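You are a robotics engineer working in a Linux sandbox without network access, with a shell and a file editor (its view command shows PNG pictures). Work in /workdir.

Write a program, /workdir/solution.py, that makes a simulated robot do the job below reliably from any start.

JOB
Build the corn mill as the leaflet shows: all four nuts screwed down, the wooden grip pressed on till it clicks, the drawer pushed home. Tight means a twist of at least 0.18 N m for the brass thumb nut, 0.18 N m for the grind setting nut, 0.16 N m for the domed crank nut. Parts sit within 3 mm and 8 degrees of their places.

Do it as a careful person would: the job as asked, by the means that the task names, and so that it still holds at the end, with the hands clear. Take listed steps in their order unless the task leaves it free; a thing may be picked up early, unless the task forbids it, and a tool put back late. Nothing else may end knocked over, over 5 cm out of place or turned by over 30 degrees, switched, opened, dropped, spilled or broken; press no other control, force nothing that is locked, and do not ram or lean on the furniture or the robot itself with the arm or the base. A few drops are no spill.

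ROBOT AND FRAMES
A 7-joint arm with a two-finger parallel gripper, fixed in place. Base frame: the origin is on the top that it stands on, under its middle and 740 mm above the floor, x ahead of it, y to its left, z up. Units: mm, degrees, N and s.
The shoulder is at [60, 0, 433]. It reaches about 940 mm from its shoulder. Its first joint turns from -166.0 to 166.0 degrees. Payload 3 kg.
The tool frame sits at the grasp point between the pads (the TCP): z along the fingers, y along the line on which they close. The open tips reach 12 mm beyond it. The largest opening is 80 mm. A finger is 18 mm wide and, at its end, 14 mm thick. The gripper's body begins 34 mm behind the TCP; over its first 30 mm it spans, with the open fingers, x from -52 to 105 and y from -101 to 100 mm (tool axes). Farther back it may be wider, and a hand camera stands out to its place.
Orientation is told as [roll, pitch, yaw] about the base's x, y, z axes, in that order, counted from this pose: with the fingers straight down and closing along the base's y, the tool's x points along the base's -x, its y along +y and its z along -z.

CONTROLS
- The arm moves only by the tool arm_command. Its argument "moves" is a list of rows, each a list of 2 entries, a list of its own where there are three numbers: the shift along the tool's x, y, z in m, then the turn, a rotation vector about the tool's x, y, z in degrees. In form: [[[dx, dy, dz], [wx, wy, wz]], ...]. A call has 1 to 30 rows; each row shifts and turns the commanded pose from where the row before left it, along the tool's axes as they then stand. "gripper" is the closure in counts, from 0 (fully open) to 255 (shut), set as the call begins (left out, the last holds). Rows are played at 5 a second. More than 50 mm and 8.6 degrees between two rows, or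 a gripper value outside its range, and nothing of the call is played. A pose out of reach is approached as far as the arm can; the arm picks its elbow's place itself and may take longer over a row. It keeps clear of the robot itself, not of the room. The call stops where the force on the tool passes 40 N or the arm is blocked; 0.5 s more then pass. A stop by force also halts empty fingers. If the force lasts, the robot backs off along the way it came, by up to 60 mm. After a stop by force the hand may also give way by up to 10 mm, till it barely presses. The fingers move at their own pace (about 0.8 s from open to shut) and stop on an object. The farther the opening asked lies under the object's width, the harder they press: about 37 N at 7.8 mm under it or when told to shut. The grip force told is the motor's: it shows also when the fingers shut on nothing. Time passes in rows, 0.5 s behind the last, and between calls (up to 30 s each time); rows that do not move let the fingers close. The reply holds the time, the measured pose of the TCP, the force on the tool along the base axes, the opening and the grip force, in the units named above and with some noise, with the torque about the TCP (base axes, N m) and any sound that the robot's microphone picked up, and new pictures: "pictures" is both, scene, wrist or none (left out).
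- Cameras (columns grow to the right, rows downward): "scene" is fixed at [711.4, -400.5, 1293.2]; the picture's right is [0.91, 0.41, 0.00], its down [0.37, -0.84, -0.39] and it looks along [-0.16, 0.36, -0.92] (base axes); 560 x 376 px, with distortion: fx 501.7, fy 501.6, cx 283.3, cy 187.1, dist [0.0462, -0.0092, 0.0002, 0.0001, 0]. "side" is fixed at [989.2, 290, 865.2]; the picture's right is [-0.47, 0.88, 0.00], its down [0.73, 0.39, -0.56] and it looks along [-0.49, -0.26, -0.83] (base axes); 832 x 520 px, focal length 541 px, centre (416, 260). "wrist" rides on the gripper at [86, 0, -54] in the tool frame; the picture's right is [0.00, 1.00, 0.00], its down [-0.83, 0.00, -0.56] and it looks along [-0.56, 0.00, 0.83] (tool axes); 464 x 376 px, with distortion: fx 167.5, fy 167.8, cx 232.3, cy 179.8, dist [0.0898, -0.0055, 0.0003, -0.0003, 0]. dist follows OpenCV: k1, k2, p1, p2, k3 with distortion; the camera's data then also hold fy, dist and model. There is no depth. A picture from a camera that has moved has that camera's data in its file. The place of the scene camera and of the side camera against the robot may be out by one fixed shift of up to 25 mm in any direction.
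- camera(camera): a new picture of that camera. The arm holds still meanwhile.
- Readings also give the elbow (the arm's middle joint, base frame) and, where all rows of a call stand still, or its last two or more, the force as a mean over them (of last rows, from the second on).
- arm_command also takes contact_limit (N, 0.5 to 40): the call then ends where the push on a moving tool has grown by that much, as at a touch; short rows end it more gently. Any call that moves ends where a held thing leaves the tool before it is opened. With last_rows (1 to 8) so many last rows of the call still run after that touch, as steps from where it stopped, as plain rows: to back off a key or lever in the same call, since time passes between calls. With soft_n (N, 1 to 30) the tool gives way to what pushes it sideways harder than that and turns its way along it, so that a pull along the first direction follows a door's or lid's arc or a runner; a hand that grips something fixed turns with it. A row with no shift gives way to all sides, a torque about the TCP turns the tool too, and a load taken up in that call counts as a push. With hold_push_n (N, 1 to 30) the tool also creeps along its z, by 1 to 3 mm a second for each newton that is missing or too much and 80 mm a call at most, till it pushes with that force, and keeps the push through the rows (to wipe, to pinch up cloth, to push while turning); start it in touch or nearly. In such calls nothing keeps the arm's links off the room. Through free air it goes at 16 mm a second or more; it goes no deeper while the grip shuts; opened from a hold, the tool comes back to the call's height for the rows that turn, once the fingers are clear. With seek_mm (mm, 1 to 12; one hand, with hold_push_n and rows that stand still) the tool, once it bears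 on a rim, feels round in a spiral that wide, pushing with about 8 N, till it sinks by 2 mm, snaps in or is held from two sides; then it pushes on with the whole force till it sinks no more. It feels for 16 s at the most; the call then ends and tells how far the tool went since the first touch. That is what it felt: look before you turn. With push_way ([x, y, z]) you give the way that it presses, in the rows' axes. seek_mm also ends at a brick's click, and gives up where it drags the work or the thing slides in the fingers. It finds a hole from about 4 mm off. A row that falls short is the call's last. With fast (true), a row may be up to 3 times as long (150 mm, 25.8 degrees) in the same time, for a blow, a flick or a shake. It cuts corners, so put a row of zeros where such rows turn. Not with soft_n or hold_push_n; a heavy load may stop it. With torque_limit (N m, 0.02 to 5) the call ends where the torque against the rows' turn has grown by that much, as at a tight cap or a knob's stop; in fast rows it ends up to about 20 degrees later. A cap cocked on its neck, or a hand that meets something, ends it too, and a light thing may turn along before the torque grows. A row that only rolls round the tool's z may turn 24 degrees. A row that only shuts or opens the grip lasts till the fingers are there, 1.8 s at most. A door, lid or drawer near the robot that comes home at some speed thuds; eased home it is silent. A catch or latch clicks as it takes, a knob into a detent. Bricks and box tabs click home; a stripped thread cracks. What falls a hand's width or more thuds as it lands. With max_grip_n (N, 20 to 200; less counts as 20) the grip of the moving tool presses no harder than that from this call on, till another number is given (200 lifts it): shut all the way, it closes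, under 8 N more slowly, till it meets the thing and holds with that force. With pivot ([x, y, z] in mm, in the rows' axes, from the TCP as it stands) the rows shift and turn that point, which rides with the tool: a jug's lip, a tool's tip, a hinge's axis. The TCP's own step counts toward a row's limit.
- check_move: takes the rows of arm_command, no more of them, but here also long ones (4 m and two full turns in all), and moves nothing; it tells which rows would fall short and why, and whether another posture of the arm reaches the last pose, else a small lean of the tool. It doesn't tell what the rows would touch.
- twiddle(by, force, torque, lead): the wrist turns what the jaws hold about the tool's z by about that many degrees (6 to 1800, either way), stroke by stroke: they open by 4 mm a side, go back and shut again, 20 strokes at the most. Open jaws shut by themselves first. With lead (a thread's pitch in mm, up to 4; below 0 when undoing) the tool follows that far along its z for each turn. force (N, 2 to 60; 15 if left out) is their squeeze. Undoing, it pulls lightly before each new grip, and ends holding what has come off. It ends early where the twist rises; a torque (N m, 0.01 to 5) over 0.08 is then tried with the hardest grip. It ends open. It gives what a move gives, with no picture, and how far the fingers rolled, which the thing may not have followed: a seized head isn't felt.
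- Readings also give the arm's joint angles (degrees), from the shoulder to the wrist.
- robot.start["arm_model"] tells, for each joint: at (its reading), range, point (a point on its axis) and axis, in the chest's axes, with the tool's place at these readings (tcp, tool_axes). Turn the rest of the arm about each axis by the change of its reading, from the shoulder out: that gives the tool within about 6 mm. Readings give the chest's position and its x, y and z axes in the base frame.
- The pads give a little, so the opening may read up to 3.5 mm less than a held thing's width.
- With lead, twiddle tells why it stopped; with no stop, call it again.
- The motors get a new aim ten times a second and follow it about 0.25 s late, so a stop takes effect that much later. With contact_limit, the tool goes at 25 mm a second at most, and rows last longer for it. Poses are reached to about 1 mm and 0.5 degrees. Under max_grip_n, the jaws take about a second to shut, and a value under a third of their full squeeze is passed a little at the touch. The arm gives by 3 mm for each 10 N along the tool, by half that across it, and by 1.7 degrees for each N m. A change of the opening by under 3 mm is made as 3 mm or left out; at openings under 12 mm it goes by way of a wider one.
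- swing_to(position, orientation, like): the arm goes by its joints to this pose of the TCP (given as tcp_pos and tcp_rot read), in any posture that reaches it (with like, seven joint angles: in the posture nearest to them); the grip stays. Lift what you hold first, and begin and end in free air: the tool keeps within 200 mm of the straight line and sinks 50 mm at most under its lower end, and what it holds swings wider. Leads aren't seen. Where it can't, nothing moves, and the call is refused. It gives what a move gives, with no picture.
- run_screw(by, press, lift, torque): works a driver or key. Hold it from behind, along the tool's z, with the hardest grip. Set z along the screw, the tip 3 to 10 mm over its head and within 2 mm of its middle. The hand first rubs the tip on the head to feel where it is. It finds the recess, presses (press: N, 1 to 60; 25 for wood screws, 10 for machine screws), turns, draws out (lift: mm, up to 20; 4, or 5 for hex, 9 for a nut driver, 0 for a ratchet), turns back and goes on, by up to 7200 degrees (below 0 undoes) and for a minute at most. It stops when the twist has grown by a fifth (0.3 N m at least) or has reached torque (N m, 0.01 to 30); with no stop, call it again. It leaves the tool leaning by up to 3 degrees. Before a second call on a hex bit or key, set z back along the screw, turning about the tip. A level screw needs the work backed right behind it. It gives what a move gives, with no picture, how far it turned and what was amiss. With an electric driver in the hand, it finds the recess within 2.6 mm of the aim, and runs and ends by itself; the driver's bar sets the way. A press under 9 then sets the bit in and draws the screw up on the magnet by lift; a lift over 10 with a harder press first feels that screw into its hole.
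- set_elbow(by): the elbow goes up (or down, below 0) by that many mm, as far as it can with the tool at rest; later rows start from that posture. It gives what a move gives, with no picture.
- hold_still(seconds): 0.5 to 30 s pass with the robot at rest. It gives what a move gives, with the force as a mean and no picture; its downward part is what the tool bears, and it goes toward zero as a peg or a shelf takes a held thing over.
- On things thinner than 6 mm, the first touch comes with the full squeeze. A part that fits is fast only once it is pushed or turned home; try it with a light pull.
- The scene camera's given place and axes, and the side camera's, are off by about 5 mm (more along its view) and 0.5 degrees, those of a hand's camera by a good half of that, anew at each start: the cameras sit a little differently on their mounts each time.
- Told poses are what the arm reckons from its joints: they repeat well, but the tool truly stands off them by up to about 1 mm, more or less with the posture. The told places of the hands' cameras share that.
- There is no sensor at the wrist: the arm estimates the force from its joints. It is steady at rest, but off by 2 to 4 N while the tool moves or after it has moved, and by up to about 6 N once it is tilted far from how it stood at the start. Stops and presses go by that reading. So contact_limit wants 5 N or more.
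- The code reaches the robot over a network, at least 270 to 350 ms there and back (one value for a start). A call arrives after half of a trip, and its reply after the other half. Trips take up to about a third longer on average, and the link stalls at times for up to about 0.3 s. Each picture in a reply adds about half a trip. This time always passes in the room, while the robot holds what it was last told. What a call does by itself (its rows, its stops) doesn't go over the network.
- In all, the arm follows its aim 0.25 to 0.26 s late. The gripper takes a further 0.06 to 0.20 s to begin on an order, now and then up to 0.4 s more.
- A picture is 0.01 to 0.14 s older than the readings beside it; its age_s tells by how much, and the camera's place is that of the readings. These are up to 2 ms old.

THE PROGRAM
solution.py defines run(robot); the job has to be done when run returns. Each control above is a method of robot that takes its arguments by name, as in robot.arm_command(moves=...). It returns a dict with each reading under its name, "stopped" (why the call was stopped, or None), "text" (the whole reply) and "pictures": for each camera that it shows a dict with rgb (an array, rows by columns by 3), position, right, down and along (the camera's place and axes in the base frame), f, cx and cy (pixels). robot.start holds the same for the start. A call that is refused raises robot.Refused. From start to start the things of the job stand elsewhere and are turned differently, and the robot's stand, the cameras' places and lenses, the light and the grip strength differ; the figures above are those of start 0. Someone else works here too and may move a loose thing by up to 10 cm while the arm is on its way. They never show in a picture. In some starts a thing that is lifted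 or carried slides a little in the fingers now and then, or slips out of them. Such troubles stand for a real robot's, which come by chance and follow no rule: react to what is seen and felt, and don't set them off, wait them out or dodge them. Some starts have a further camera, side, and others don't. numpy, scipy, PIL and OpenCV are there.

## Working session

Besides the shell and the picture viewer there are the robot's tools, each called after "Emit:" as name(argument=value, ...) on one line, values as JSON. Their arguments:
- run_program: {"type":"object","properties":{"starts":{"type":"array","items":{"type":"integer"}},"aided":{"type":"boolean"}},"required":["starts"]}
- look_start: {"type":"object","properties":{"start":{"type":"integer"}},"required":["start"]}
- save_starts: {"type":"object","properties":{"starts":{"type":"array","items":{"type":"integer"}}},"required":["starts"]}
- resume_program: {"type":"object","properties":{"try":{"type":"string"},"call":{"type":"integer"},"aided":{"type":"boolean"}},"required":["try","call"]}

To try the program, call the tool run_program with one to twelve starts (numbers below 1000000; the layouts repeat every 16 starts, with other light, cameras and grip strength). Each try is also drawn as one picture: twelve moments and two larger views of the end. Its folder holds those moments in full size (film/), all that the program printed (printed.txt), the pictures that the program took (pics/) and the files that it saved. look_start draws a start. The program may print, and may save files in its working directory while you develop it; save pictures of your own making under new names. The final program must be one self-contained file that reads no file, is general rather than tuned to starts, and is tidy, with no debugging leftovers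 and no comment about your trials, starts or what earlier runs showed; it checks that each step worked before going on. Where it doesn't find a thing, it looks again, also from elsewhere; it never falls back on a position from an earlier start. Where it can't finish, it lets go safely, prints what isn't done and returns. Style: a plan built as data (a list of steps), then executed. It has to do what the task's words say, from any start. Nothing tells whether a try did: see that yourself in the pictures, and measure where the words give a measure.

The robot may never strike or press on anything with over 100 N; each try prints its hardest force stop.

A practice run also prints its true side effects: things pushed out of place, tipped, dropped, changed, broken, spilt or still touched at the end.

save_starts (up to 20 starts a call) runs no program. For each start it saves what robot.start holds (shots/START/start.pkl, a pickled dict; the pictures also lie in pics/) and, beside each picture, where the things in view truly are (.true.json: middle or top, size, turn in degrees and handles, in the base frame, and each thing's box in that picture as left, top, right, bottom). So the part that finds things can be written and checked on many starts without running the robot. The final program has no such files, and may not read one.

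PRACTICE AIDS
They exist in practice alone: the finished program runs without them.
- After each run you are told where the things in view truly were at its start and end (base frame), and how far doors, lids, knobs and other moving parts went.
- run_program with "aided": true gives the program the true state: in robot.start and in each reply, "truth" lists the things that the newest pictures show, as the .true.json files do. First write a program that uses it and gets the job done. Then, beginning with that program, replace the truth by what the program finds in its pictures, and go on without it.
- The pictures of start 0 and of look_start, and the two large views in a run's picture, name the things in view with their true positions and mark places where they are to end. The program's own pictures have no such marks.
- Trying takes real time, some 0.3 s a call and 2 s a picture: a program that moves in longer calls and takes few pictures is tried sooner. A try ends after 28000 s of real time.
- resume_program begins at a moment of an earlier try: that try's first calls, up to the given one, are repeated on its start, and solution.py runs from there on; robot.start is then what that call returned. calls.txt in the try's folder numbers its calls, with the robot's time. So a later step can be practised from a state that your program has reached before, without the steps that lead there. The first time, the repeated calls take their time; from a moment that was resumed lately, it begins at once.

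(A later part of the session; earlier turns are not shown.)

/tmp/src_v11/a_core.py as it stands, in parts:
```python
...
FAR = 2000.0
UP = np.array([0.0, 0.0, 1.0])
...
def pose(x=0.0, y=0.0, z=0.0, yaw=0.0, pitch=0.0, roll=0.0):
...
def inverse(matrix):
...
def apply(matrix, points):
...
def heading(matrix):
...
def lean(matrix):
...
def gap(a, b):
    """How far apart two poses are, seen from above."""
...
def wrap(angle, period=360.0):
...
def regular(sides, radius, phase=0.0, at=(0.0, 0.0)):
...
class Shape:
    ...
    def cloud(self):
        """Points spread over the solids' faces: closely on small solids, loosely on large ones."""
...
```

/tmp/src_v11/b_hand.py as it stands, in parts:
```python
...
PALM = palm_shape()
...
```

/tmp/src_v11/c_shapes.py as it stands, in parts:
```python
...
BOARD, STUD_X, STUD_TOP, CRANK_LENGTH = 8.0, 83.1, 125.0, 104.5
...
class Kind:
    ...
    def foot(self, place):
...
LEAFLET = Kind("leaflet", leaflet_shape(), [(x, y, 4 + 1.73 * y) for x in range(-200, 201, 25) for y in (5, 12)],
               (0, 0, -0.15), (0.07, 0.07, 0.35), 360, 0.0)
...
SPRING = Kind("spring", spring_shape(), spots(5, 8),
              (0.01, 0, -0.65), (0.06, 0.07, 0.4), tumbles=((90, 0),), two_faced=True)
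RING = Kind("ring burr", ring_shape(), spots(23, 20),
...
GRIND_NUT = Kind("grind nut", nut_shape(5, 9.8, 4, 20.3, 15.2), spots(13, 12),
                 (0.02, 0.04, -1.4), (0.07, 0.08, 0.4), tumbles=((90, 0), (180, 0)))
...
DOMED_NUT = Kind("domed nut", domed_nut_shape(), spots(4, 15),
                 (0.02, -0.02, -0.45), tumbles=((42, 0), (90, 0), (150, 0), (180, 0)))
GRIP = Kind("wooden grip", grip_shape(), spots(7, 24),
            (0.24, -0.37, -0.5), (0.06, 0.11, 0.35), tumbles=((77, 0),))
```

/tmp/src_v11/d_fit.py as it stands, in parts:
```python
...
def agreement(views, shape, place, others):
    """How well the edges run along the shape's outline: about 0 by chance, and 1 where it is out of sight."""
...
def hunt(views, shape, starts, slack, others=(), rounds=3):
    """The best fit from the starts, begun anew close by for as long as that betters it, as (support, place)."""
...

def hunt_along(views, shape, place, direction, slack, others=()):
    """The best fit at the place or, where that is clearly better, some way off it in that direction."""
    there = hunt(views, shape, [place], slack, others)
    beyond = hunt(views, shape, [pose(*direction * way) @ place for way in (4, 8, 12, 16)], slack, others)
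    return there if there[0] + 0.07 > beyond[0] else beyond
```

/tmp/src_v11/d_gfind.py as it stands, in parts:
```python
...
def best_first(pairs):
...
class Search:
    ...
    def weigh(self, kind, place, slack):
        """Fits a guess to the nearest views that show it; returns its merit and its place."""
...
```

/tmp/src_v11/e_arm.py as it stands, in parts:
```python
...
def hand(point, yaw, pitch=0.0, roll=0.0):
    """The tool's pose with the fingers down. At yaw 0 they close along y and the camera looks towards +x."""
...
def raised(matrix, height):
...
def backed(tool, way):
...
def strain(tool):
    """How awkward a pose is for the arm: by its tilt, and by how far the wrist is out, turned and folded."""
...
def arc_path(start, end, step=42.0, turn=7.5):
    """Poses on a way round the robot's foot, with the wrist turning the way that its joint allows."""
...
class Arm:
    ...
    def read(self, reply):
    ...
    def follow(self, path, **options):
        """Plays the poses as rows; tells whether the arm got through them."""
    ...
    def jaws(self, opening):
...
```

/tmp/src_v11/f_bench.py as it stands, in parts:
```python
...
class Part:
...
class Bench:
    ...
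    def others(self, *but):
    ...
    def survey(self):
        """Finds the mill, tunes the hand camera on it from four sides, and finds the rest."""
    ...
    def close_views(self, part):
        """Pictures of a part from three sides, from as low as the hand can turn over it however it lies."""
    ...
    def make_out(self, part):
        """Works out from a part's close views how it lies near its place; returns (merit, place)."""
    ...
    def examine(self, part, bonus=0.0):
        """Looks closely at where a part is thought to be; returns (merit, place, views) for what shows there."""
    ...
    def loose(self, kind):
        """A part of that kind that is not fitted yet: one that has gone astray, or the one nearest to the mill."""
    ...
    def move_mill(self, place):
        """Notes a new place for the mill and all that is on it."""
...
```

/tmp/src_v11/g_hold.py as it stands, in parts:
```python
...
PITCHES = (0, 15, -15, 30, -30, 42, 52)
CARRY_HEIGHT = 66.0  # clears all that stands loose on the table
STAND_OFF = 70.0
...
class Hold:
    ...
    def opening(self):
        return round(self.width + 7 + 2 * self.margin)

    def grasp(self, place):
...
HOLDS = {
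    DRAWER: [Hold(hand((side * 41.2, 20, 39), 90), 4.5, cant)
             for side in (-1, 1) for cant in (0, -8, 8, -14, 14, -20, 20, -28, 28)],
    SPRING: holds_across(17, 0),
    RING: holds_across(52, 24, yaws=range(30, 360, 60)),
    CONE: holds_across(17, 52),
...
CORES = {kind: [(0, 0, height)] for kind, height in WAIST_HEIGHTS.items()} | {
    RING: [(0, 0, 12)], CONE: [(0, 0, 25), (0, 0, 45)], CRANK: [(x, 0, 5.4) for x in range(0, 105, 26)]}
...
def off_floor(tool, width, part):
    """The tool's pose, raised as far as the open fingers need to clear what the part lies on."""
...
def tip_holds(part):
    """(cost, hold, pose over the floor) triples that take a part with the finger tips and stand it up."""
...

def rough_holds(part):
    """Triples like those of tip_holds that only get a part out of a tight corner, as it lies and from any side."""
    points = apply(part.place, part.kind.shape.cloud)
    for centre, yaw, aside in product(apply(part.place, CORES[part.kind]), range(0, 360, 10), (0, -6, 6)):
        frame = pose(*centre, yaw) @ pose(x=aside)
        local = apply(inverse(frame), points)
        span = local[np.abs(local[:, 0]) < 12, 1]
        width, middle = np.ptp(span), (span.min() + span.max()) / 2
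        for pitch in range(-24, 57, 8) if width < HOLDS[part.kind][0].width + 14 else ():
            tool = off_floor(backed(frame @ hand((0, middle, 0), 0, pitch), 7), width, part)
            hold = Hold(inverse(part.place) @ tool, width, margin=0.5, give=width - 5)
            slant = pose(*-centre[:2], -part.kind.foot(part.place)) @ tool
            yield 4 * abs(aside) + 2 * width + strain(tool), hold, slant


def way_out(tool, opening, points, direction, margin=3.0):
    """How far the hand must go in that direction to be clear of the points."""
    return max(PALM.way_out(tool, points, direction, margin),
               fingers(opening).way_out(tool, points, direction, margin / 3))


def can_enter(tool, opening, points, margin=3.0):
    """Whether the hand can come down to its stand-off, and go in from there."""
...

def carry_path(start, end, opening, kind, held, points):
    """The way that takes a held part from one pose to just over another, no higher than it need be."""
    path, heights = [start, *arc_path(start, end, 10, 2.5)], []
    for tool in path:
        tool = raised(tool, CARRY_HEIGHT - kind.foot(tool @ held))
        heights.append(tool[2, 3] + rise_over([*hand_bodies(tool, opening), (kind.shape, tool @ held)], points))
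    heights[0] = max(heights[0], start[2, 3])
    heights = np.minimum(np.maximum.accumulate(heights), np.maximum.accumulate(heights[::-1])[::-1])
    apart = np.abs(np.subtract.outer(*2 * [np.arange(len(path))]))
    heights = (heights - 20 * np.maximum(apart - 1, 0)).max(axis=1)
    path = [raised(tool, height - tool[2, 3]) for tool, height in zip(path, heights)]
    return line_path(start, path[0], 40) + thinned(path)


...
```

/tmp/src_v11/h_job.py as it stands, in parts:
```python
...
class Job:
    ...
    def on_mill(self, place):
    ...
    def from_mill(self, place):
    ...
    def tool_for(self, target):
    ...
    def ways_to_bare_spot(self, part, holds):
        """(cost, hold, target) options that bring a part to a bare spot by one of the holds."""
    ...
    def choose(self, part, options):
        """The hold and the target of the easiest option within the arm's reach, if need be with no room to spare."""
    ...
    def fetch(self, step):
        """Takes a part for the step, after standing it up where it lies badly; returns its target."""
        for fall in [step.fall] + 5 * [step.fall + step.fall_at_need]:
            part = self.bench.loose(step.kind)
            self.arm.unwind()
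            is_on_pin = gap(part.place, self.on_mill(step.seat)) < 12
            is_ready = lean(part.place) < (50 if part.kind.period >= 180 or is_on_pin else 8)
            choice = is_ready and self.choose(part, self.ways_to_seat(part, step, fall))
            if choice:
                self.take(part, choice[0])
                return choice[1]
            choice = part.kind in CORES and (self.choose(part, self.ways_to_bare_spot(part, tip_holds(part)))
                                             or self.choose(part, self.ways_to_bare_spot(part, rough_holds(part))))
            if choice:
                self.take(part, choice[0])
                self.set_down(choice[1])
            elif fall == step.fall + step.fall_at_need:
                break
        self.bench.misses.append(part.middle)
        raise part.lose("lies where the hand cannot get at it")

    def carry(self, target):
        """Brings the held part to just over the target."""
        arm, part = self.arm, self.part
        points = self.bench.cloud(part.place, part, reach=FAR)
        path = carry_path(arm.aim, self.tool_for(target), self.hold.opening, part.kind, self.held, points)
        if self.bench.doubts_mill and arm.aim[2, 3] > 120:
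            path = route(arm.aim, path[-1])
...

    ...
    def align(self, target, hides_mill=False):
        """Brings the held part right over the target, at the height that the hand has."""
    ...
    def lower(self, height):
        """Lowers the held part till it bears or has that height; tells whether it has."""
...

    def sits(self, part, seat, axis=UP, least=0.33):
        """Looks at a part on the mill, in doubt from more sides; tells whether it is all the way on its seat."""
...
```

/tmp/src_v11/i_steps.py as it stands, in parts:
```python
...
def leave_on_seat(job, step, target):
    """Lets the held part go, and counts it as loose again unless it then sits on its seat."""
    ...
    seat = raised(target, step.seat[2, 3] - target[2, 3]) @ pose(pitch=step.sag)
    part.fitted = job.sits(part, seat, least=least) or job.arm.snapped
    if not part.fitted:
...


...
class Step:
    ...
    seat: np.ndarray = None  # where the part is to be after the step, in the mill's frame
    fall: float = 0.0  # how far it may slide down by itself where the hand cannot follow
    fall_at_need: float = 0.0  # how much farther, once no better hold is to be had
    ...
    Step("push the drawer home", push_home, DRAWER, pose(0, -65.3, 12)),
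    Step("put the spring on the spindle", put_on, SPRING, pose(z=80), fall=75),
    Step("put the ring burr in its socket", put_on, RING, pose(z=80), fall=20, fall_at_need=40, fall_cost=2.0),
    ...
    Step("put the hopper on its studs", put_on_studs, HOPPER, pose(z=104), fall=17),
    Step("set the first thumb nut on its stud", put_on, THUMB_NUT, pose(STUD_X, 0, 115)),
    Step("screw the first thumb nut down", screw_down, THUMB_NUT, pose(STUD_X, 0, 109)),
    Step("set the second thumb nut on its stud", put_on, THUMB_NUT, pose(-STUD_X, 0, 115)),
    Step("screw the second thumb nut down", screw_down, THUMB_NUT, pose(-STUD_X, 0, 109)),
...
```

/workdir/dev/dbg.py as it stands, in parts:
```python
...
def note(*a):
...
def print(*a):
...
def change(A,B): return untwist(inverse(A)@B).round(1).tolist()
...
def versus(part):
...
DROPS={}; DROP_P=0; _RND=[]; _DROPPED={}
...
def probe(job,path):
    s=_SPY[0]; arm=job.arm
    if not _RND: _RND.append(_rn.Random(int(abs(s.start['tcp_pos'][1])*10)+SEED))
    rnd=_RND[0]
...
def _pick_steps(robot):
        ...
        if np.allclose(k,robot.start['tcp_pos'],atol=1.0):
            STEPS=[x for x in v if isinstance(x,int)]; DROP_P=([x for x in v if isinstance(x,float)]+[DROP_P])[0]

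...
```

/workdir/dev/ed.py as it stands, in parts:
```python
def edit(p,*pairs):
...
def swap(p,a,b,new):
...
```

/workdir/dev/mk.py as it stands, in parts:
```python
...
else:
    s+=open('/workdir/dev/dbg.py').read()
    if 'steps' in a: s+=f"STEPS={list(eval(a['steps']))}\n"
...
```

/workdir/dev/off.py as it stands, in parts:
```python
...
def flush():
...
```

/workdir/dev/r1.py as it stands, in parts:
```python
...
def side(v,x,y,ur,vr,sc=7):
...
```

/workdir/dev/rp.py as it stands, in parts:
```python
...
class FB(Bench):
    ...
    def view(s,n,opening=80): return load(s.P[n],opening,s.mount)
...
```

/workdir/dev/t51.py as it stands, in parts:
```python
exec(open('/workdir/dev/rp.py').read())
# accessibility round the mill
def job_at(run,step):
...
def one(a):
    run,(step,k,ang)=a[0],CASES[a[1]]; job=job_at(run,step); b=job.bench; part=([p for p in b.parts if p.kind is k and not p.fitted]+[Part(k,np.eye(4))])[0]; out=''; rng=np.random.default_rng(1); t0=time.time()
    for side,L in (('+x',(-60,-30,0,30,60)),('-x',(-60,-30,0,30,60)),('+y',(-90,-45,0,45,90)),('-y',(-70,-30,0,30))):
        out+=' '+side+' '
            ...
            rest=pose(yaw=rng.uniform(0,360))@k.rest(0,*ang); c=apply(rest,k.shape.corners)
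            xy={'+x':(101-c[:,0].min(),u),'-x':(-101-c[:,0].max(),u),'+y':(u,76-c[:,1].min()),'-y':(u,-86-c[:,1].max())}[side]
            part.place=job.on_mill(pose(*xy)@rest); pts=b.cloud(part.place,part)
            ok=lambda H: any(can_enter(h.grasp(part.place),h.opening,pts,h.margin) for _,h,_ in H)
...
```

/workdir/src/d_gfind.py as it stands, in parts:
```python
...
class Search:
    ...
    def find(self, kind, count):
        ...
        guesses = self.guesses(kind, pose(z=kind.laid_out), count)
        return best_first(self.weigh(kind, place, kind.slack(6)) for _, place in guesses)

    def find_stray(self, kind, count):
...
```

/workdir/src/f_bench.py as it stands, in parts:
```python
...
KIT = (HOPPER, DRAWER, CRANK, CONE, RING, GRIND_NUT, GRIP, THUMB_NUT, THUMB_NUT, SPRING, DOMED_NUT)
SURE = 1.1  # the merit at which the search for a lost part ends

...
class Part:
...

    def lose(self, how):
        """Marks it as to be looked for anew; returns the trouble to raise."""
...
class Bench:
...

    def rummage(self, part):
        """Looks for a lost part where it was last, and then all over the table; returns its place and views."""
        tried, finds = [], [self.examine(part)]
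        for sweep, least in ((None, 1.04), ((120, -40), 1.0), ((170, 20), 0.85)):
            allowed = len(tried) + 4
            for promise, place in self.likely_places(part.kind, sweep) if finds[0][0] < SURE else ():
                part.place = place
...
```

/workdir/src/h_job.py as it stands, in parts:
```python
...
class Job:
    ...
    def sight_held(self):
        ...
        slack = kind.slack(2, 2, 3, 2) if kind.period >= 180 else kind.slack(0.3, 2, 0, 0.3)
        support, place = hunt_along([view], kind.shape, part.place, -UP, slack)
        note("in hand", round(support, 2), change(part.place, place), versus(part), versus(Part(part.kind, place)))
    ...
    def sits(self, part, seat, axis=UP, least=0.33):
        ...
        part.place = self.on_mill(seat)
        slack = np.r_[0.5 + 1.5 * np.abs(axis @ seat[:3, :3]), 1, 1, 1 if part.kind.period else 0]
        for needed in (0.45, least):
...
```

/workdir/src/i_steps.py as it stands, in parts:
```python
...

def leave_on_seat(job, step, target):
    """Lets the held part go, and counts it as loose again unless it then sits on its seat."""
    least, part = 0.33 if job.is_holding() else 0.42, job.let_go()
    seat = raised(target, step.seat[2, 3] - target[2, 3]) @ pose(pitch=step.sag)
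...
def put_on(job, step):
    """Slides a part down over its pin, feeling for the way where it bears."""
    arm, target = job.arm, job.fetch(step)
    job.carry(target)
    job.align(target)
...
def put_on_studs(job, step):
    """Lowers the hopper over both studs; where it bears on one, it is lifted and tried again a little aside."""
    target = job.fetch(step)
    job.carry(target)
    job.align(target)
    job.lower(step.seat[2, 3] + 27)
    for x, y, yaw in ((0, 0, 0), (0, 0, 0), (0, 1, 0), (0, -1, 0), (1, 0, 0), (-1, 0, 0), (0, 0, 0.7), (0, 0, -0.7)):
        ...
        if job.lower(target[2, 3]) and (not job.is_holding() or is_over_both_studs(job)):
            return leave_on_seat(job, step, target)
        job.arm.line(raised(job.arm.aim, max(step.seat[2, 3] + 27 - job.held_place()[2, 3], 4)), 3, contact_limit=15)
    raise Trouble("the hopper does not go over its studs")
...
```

```bash
cd /workdir && cat > /tmp/e2.py <<'EOF'
import sys; sys.path.insert(0,'/workdir/dev')
from ed import *
edit('src/g_hold.py',('return round(self.width + 7 + 2 * self.margin)','return round(self.width + 3 + 3.3 * self.margin)'))
swap('src/g_hold.py','def rough_holds(part):','def way_out(tool','''def pinched_width(tool, points):
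    """How wide the points are where the finger tips would shut on them."""
    x, y, z = apply(inverse(tool), points).T
    between = y[(np.abs(x) < 9) & (z < 10)]
    return np.ptp(between) if len(between) else 0.0


def rough_holds(part, facing):
    """Triples like those of tip_holds that only get a part out of a tight corner, as it lies and from any side."""
    points = apply(part.place, part.kind.shape.cloud)
    for centre, yaw, aside in product(apply(part.place, CORES[part.kind]), range(0, 360, 10), (0, -6, 6)):
        frame = pose(*centre, facing + yaw) @ pose(x=aside)
        local = apply(inverse(frame), points)
        span = local[np.abs(local[:, 0]) < 12, 1]
        width, middle = np.ptp(span), (span.min() + span.max()) / 2
        for pitch, rise in product(ROUGH_PITCHES, (0, 4)) if width < HOLDS[part.kind][0].width + 14 else ():
            tool = off_floor(backed(frame @ hand((0, middle, 0), 0, pitch), 7), width, part)
            rise = max(BOARD + 0.6 - apply(tool, PALM.corners)[:, 2].min(), rise)
            tool = raised(tool, rise)
            if not rise or pinched_width(tool, points) > width - 1.5:
                cost = 4 * abs(aside) + 2 * width + 8 * rise + strain(tool)
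                slant = pose(*-centre[:2], -part.kind.foot(part.place)) @ tool
                for margin in (1.5, 0.5):
                    yield cost - 40 * margin, Hold(inverse(part.place) @ tool, width, 0, margin, width - 5), slant


''')
edit('src/g_hold.py',('CARRY_HEIGHT = 66.0','ROUGH_PITCHES = (-32, -28, *range(-24, 57, 8))\nCARRY_HEIGHT = 66.0'))
edit('src/h_job.py',('''            choice = part.kind in CORES and (self.choose(part, self.ways_to_bare_spot(part, tip_holds(part)))
                                             or self.choose(part, self.ways_to_bare_spot(part, rough_holds(part))))
''','''            for holds in (tip_holds(part), rough_holds(part, heading(self.bench.mill.place))):
                choice = choice or (part.kind in CORES and self.choose(part, self.ways_to_bare_spot(part, holds)))
'''))
EOF
python3 /tmp/e2.py; grep -n "def way_out(tool" -B3 -A3 src/g_hold.py; python3 - <<'EOF'
s=open('/workdir/dev/t51.py').read()
s=s.replace("('-y',(-70,-30,0,30)))","('hop',(0,45,90,200,270)))").replace("'-y':(u,-86-c[:,1].max())}","'hop':(0,0)}")
s=s.replace("part.place=job.on_mill(pose(*xy)@rest);","part.place=job.on_mill(pose(*xy)@rest if side!='hop' else pose(yaw=u)@(pose(28,0,130,pitch=-44) if k is GRIND_NUT else pose(22.5,0,130,rng.uniform(0,360),ang[0]))@pose(*-k.middle));")
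open('/workdir/dev/t51.py','w').write(s)
EOF
time python3 dev/t51.py 2>&1 | tail -14 | cut -c1-200
```

```text
117-                    yield cost - 40 * margin, Hold(inverse(part.place) @ tool, width, 0, margin, width - 5), slant
118-
119-
120:def way_out(tool, opening, points, direction, margin=3.0):
121-    """How far the hand must go in that direction to be clear of the points."""
122-    return max(PALM.way_out(tool, points, direction, margin),
123-               fingers(opening).way_out(tool, points, direction, margin / 3))
424 L159 grind nut      0 +x TTrrT -x TrrrT +y Tr.rT hop rrrrr 27s
424 L159 thumb nut    180 +x Tr.rT -x TrrrT +y Tr.rT hop rr... 47s
424 L159 thumb nut     41 +x TT.rr -x rrrrT +y Tr.Tr hop ...r. 39s
424 L159 domed nut     90 +x TrrTr -x rrrTT +y T..rr hop ..... 54s
424 L159 wooden grip   77 +x TTrrr -x TrrTT +y T..rr hop ..... 33s
424 L158 spring        90 +x Tr..r -x rr.rT +y TrrTr hop rrrTT 23s
426 L131 grind nut      0 +x TTrrr -x TrrT. +y ...TT hop rrrrr 40s
426 L130 thumb nut    180 +x Tr.rT -x Trrr. +y ...rT hop rr... 63s
426 L130 thumb nut     41 +x TT.rr -x rrrrr +y ...Tr hop ...r. 51s
426 L132 domed nut     90 +x TrrTr -x rrrT. +y ...rr hop ..... 65s
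426 L132 wooden grip   77 +x TTrrr -x TrrTr +y r..Tr hop ..... 36s
426 L130 spring        90 +x Trr.. -x rr.r. +y .rrTT hop rrrTT 31s
real	4m19.546s
user	8m24.055s
sys	0m0.236s
```

```bash
cd /workdir && cat > /tmp/e3.py <<'EOF'
import sys; sys.path.insert(0,'/workdir/dev')
from ed import *
s=open('/workdir/src/d_fit.py').read()
s=s[:s.index('def hunt_along')]+'''def fits_along(views, shape, place, direction, slack, others=()):
    """The fits at the place and some way off it in that direction, less those that are clearly worse than the best."""
    beyond = [pose(*direction * way) @ place for way in (4, 8, 12, 16)]
    fits = [hunt(views, shape, starts, slack, others, rounds)
            for starts, rounds in (([place], 3), ([place], 0), (beyond, 3))]
    return [(support, place) for support, place in fits if all(support + 0.07 > other for other, _ in fits)]
'''
open('/workdir/src/d_fit.py','w').write(s)
edit('src/h_job.py',
('support, place = hunt_along([view], kind.shape, part.place, -UP, slack)','support, place = fits_along([view], kind.shape, part.place, -UP, slack)[0]'))
s=open('/workdir/src/h_job.py').read()
s=s[:s.index('        slack = np.r_[0.5 + 1.5')]+'''        shape, others, direction = part.kind.shape, bench.others(part), bench.mill.place[:3, :3] @ axis
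        slack = np.r_[0.5 + 1.5 * np.abs(axis @ seat[:3, :3]), 1, 1, 1 if part.kind.period else 0]
        for needed in (0.45, least):
            for support, place in fits_along(views, shape, part.place, direction, slack, others):
                note("seat", part.kind.name, round(support, 2), change(part.place, place), versus(part), round(agreement(views, shape, place, others), 2))
                if support > needed and part.is_near(place, 3, 7) and agreement(views, shape, place, others) > 0.08:
                    return True
            if len(views) == 1:
                views += bench.close_views(part)
        return False

    def finds_seated(self, step):
        """Whether the step's part, which went astray, is found right on its seat."""
        part = self.bench.loose(step.kind)
        part.fitted = part.is_near(self.on_mill(step.seat), 5, 7 + step.sag)
        return part.fitted
'''
open('/workdir/src/h_job.py','w').write(s)
edit('src/f_bench.py',
('''    def lose(self, how):''','''    def is_near(self, place, distance, angle):
        """Whether it is that close to a pose, or to one in which it looks the same."""
        off = inverse(place) @ self.place
        turn = abs(wrap(heading(off), self.kind.period)) if self.kind.period else 0
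        return np.linalg.norm(off[:3, 3]) < distance and np.hypot(lean(off), turn) < angle

    def lose(self, how):'''),
('SURE = 1.1','LOOK_ALIKES = {SPRING, DOMED_NUT}\nSURE = 1.1'),
('''    def rummage(self, part):''','''    def was_mixed_up(self, part, merit):
        """Where the close views of a part show its look-alike better, the two change places; tells whether they did."""
        for other in self.parts:
            if {part.kind, other.kind} == LOOK_ALIKES and not other.fitted:
                rival, place = self.make_out(Part(other.kind, part.place, views=part.views))
                if rival > max(merit, 1.0) and gap(place, other.place) > 30:
                    part.place, other.place = other.place, place
                    return True
        return False

    def rummage(self, part):'''),
('''        tried, finds = [], [self.examine(part)]
''','''        tried, finds = [], [self.examine(part)]
        if self.was_mixed_up(part, finds[0][0]):
            finds = [self.examine(part)]
'''))
edit('src/i_steps.py',
('''    arm, target = job.arm, job.fetch(step)
''','''    if job.finds_seated(step):
        return
    arm, target = job.arm, job.fetch(step)
'''),
('''    target = job.fetch(step)
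    job.carry(target)
    job.align(target)
    job.lower(step''','''    if job.finds_seated(step):
        return
    target = job.fetch(step)
    job.carry(target)
    job.align(target)
    job.lower(step'''),
('''            return leave_on_seat(job, step, target)
''','''            leave_on_seat(job, step, target)
            return
'''))
edit('src/d_gfind.py',
('''        return best_first(self.weigh(kind, place, kind.slack(6)) for _, place in guesses)
''','''        found = best_first(self.weigh(kind, place, kind.slack(6)) for _, place in guesses)
        return best_first([*found, *(self.weigh(kind, pose(*shift) @ place, kind.slack(3))
                                     for _, place in found[:3] for shift in regular(4, 3) if kind.size < 30)])
'''))
edit('src/c_shapes.py',('(0.01, 0, -0.65), (0.06, 0.07, 0.4)','(0.01, 0, -0.8), (0.06, 0.07, 0.75)'))
EOF
python3 /tmp/e3.py; grep -n "def gap" -A3 src/a_core.py; grep -n "def regular" -A4 src/a_core.py; grep -n "def wrap" -A3 src/a_core.py; sed -i 's/s,p=hunt_along(vs,SPRING.shape,part.place,UP,slack,b.others(part)); print.*/print([(round(s,2),change(part.place,p)[:3]) for s,p in fits_along(vs,SPRING.shape,part.place,UP,slack,b.others(part))])/' dev/t49.py; python3 dev/t49.py | head -5; python3 dev/t50.py | head -2; cat > dev/t52.py <<'EOF'
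exec(open('/workdir/dev/rp.py').read())
run='029_start507'
b=FB(run); _LOG.clear(); b.survey(); print([l for l in _LOG if 'spring' in l or 'domed' in l]); sp,do=[[p for p in b.parts if p.kind is k][0] for k in (SPRING,DOMED_NUT)]
sp.place,do.place=do.place,sp.place; sp.lost=True; sp.views=[b.view(n) for n in (58,60,62)]; _LOG.clear(); m,sp.place=b.make_out(sp); print(b.was_mixed_up(sp,m)); flush()
EOF
python3 dev/t52.py
```

```text
55:def gap(a, b):
56-    """How far apart two poses are, seen from above."""
57-    return np.linalg.norm(a[:2, 3] - b[:2, 3])
58-
74:def regular(sides, radius, phase=0.0, at=(0.0, 0.0)):
75-    angles = np.radians(phase + np.arange(sides) * 360.0 / sides)
76-    return np.c_[np.cos(angles), np.sin(angles)] * radius + at
77-
78-
60:def wrap(angle, period=360.0):
61-    return (angle + period / 2) % period - period / 2
62-
63-
[(0.66, [-0.4, -0.4, 5.5]), (0.66, [-0.1, -0.1, 5.4])]
[(0.64, [-0.2, -0.0, 3.8]), (0.63, [-0.2, -0.0, 3.9])]
[(0.7, [-0.6, 0.1, 0.7]), (0.66, [-0.3, 0.0, 0.7]), (0.69, [-0.5, -0.0, 1.2])]
[(0.75, [-0.0, 0.1, -0.6]), (0.75, [-0.0, 0.1, -0.6]), (0.75, [-0.0, -0.1, 3.1])]
[(0.66, [0.0, 0.1, -0.9]), (0.66, [0.0, 0.1, -0.9]), (0.66, [0.0, 0.0, 3.6])]
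E [(82,0),(82,4),(78,2),(69,43),(68,90),(60,92)]
make out spring 0.82 col 0.0 [578.8,-95.1,78.7] yaw 40.8 lean 0.0 at [578.8,-95.1,78.7] yaw 40.8 lean 0.0
['found spring 0.42 at [401.8,-35.2,8.0] yaw 0.0 lean 0.0', 'found domed nut 0.34 at [776.6,-53.9,8.0] yaw 0.0 lean 0.0']
True
E [(95,87),(91,0),(88,0),(87,6),(87,87),(84,11)]
make out spring 0.95 col 0.84 [782.1,-52.7,15.9] yaw 153.1 lean 87.0 at [782.1,-52.7,15.9] yaw 153.1 lean 87.0
E [(127,0),(126,0),(119,15),(118,1),(118,14),(117,15)]
make out domed nut 1.27 col 0.57 [776.7,-53.7,8.4] yaw 158.4 lean 0.0 at [776.7,-53.7,8.4] yaw 158.4 lean 0.0
```

```bash
cd /workdir && python3 - <<'EOF'
import sys; sys.path.insert(0,'/workdir/dev')
from ed import *
edit('src/c_shapes.py',('(0.01, 0, -0.8), (0.06, 0.07, 0.75)','(0.01, 0, -0.65), (0.06, 0.07, 0.4)'))
edit('src/d_fit.py',('''    fits = [hunt(views, shape, starts, slack, others, rounds)
            for starts, rounds in (([place], 3), ([place], 0), (beyond, 3))]
''','''    fits = [hunt(views, shape, [place], slack, others), hunt(views, shape, [place], slack / 8, others, 0),
            hunt(views, shape, beyond, slack, others)]
'''))
EOF
python3 dev/t49.py | head -5; grep -h '^seat' runs/02[5-8]*/log.txt | sed -E 's/^seat ([a-z ]+) ([0-9.]+) \[([^]]*)\] TRUE[^[]*\[([^]]*)\].*/\1;\2;\3;\4/' | python3 -c "
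import sys,numpy as np,collections
D=collections.defaultdict(list)
for l in sys.stdin:
    try: k,s,o,t=l.strip().split(';')
    except: continue
    o=np.array(eval(o)); t=np.array(eval(t))
    if np.linalg.norm(t)<3.5: D[k].append((float(s),np.linalg.norm(o[:3]),np.linalg.norm(o[3:])))
for k,v in D.items():
    v=np.array(v); print(k,len(v),'support',np.sort(v[:,0])[:4],'off',np.sort(v[:,1])[::-1][:5].round(1),'ang',v[:,2].max().round(1))
"
```

```text
[(0.66, [-0.4, -0.4, 5.5]), (0.66, [-0.1, -0.1, 5.4])]
[(0.64, [-0.2, -0.0, 3.8]), (0.63, [-0.2, -0.0, 3.9])]
[(0.7, [-0.6, 0.1, 0.7]), (0.69, [-0.5, -0.0, 1.2])]
[(0.75, [-0.0, 0.1, -0.6]), (0.75, [-0.0, -0.1, 3.1])]
[(0.66, [0.0, 0.1, -0.9]), (0.66, [0.0, 0.0, 3.6])]
drawer 24 support [0.49 0.52 0.56 0.59] off [1.  0.9 0.8 0.8 0.8] ang 1.5
spring 32 support [0.5  0.5  0.52 0.53] off [5.  4.5 4.4 4.2 3.7] ang 1.6
ring burr 25 support [0.41 0.49 0.55 0.6 ] off [7.4 5.6 5.  2.8 1.3] ang 7.9
cone burr 23 support [0.42 0.42 0.45 0.49] off [2.3 1.9 1.9 1.8 1.6] ang 1.6
hopper 21 support [0.49 0.53 0.53 0.61] off [1.4 1.2 1.2 1.1 1. ] ang 1.2
thumb nut 80 support [0.61 0.64 0.65 0.7 ] off [1.7 1.5 1.5 1.4 1.4] ang 3.5
grind nut 36 support [0.52 0.53 0.55 0.56] off [1.8 1.3 1.2 1.  1. ] ang 2.5
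domed nut 23 support [0.51 0.57 0.57 0.59] off [5.  2.9 1.9 1.8 1.5] ang 1.5
crank 14 support [0.34 0.42 0.44 0.47] off [3.5 3.  2.6 2.5 2.2] ang 2.0
wooden grip 20 support [0.57 0.58 0.62 0.63] off [2.6 1.6 1.5 1.4 1.3] ang 2.4
```

```bash
cd /workdir && cat > /tmp/e4.py <<'EOF'
import sys; sys.path.insert(0,'/workdir/dev')
from ed import *
edit('src/g_hold.py',
('''def carry_path(start, end, opening, kind, held, points):
    """The way that takes a held part from one pose to just over another, no higher than it need be."""
    path, heights = [start, *arc_path(start, end, 10, 2.5)], []
''','''def carry_path(start, end, opening, kind, held, points, past=None):
    """The way that takes a held part from one pose to just over another, no higher than it need be."""
    path, heights = [start, *arc_path(start, end, 10, 2.5)], []
    if past is not None:
        nearest = min(path, key=lambda tool: gap(tool, past))
        bend = pose(*(past - nearest)[:2, 3]) @ nearest
        path = [start, *arc_path(start, bend, 10, 2.5), *arc_path(bend, end, 10, 2.5)]
'''))
edit('src/h_job.py',
('''    def carry(self, target):
        """Brings the held part to just over the target."""
        arm, part = self.arm, self.part
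        points = self.bench.cloud(part.place, part, reach=FAR)
        path = carry_path(arm.aim, self.tool_for(target), self.hold.opening, part.kind, self.held, points)
''','''    def carry(self, target, past=None):
        """Brings the held part to just over the target, if need be past a given spot."""
        arm, part = self.arm, self.part
        points, past = self.bench.cloud(part.place, part, reach=FAR), past and self.on_mill(pose(*past))
        path = carry_path(arm.aim, self.tool_for(target), self.hold.opening, part.kind, self.held, points, past)
'''),
('def sits(self, part, seat, axis=UP, least=0.33):','def sits(self, part, seat, axis=UP, least=0.33, within=3.0):'),
('''                if support > needed and part.is_near(place, 3, 7) and agreement(views, shape, place, others) > 0.08:
                    return True
''','''                is_there = support > needed and agreement(views, shape, place, others) > 0.08
                if is_there and part.is_near(place, within, 7):
                    return True
'''),
('self.on_mill(step.seat), 5, 7 + step.sag)','self.on_mill(step.seat), step.within + 1, 7 + step.sag)'))
edit('src/i_steps.py',
('''    arm, target = job.arm, job.fetch(step)
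    job.carry(target)
''','''    arm, target = job.arm, job.fetch(step)
    job.carry(target, step.past)
'''),
('job.sits(part, seat, least=least) or','job.sits(part, seat, least=least, within=step.within) or'),
('''    fall: float = 0.0  #''','''    within: float = 3.0  # how far off its seat the pictures may put it
    past: tuple = None  # a spot to carry it past, which keeps it from being over the open hopper
    fall: float = 0.0  #'''),
('pose(z=80), fall=75)','pose(z=80), within=7, fall=75)'),
('pose(STUD_X, 0, 115))','pose(STUD_X, 0, 115), past=(75, -90))'),
('pose(-STUD_X, 0, 115))','pose(-STUD_X, 0, 115), past=(-55, -100))'))
s=open('/workdir/dev/dbg.py').read()
s=s.replace('''    s=_SPY[0]; arm=job.arm
    if not _RND''','''    s=_SPY[0]; arm=job.arm; i=[x.name for x in _FULL].index(s.tag)
    if i in DROPS:
        x,y=DROPS.pop(i); part=job.part; pts=job.bench.cloud(part.place,part,reach=FAR); end=path[-1]; end=pose(*(job.on_mill(pose(x,y))-end@job.held)[:2,3])@end
        arm.follow(carry_path(arm.aim,end,job.hold.opening,part.kind,job.held,pts)); arm.jaws(job.hold.width+15); arm.jaws(0); _DROPPED[s.tag]=1
        note('DROPPED',part.kind.name,x,y); return
    if not _RND''')
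s=s.replace("STEPS=[x for x in v if isinstance(x,int)];","DROPS.update({x[0]:x[1:] for x in v if isinstance(x,tuple)}); STEPS=[x if isinstance(x,int) else x[0] for x in v if not isinstance(x,float)];")
open('/workdir/dev/dbg.py','w').write(s)
EOF
python3 /tmp/e4.py; cat dev/mk.py
```

```text
# mk.py [steps=0,1,2] [resume=RUN:STEP] [extra=file] | final
import sys,glob,re,pickle,base64,subprocess
a=dict((x.split('=',1)+[''])[:2] for x in sys.argv[1:])
s=''.join(open(f).read() for f in sorted(glob.glob('/workdir/src/*.py')))
if 'final' in a:
    s=re.sub(r'(?m)^\s*?(note|probe|begin)\(.*\n','',s) if False else ''.join(l for l in s.splitlines(True) if not re.match(r'\s*(note|probe|begin)\(',l))
else:
    s+=open('/workdir/dev/dbg.py').read()
    if 'steps' in a: s+=f"STEPS={list(eval(a['steps']))}\n"
    if 'resume' in a:
        run,i=a['resume'].split(':'); n,st=pickle.load(open(f'/workdir/runs/{run}/states.pkl','rb'))[int(i)]
        st=dict(mount=st['mount'].tolist(),parts=[(p[0],p[1].tolist(),*p[2:]) for p in st['parts']],boards=[(k,p.tolist()) for k,p in st.get('boards',[])],spots=[p.tolist() for p in st.get('spots',[])])
        s+=f"RESUME={base64.b64encode(pickle.dumps(st))!r}\n"; print('resume at call',n,'(+ replayed calls)')
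    if 'by' in a: s+="BY_START="+repr({tuple(pickle.load(open(f'/workdir/shots/{k}/start.pkl','rb'))['tcp_pos']):list(v) for k,v in eval(a['by']).items()})+"\n"
    if 'drop' in a: s+=f"DROP_P={a['drop']}\nSEED={a.get('seed',0)}\n"
    if 'shift' in a: s+='SHIFT=True\n'
    if 'extra' in a: s+=open('/workdir/dev/'+a['extra']).read()
open('/workdir/solution.py','w').write(s); exec(s,{'__name__':'x'} if False else sys.modules['__main__'].__dict__); import builtins; builtins.print(len(s.splitlines()),'lines'); subprocess.run('date')
```

```bash
cd /workdir && cat > dev/t53.py <<'EOF'
exec(open('/workdir/dev/t51.py').read().split('CASES=')[0])
def one(a):
    run,shift=a; k=GRIP; job=job_at(run,17); b=job.bench; part=([p for p in b.parts if p.kind is k and not p.fitted]+[Part(k,np.eye(4))])[0]; out=''; rng=np.random.default_rng(1); M=b.mill.place; lf=[job.from_mill(p.place) for p in b.parts if p.kind is LEAFLET][0]
    b.move_mill(M@pose(y=-shift))
    for dy in (0,25):
        out+=' '
        for u in (-80,-40,0,30,60,90,120):
            rest=pose(yaw=rng.uniform(0,360))@k.rest(0,77,0); c=apply(rest,k.shape.corners)
            part.place=M@pose(u,76-c[:,1].min()+dy)@rest; pts=b.cloud(part.place,part)
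            ok=lambda H: any(can_enter(h.grasp(part.place),h.opening,pts,h.margin) for _,h,_ in H if h.margin!=1.5)
            out+='T' if ok(tip_holds(part)) else 'r' if ok(rough_holds(part,heading(b.mill.place))) else '.'
    return f"{run[-3:]} L{lf[1,3]:.0f} y{heading(lf):.0f} shift {shift:3}{out}"
if __name__=='__main__':
    from multiprocessing import Pool
    with Pool(2) as p: print('\n'.join(p.map(one,[('028_start'+r,s) for r in ('424','426','430') for s in (0,45)],1)))
EOF
time python3 dev/t53.py; grep -h '^leaflet' runs/02[78]*/log.txt | sed -E 's/.*,([0-9.]+),0.0\] yaw ([-0-9.]+).*/\1(\2)/' | sort -n | tr '\n' ' '
```

```text
424 L159 y1 shift   0 r...rrr r..TrrT
424 L159 y1 shift  45 Tr.rTrT TrrTrTT
426 L132 y17 shift   0 r...rrr ...TrTT
426 L132 y17 shift  45 rr.rTrT .rrTTTT
430 L131 y4 shift   0 ......r ......T
430 L131 y4 shift  45 r..rrrT .....rT
103.8(2.6) 104.0(2.6) 110.1(-6.1) 110.2(-6.2) 110.2(-8.9) 112.9(-7.9) 113.3(-5.3) 113.9(-5.5) 121.7(-3.1) 129.2(-0.8) 129.6(3.6) 130.0(3.7) 130.2(-19.8) 131.3(16.4) 134.1(-13.6) 134.2(-13.6) 137.2(-14.9) 143.6(-14.9) 150.9(10.9) 152.3(-1.5) 158.5(1.1) 159.1(-18.5) 159.6(-4.2) 169.3(-15.7) 
real	1m3.037s
user	1m47.488s
sys	0m0.152s
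```

```bash
cd /workdir && echo "ATTEMPTS=5" > dev/x5.py && python3 dev/mk.py extra=x5.py by='{0:[0,(3,112,5),5,6,(7,113,0),9,(11,120,10)],1:[0,3,5,6,7,(9,-114,5),(11,121,25)],2:[0,3,(5,120,10),6,(7,114,-10),(9,25,-15)],3:[0,3,5,6,7,9,(11,32,0)],4:[0,3,5,6,7,9,11,12,13,(14,-113,0)],5:[0,3,5,6,7,9,11,12,13,(14,-26,-8)],6:[0,3,5,6,7,9,(11,121,-5),12,(13,125,0)],7:[0,3,(4,-132,0),5,6,(7,60,-35),(9,-60,0)],8:[0,3,5,6,(7,75,-90),(9,-55,-100),(11,62,0)],9:[0,(3,20,0),5,6,7,9,(11,60,35)],10:[0,3,5,6,7,9,11,12,13,14,15,16,(17,118,60)],12:[0,3,(4,-20,0),(5,22,0),6,7,(9,-75,-40),(11,85,10)]}' && rm -rf /tmp/src_v12 && cp -r src /tmp/src_v12
```

```text
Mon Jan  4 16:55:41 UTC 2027
2235 lines
```

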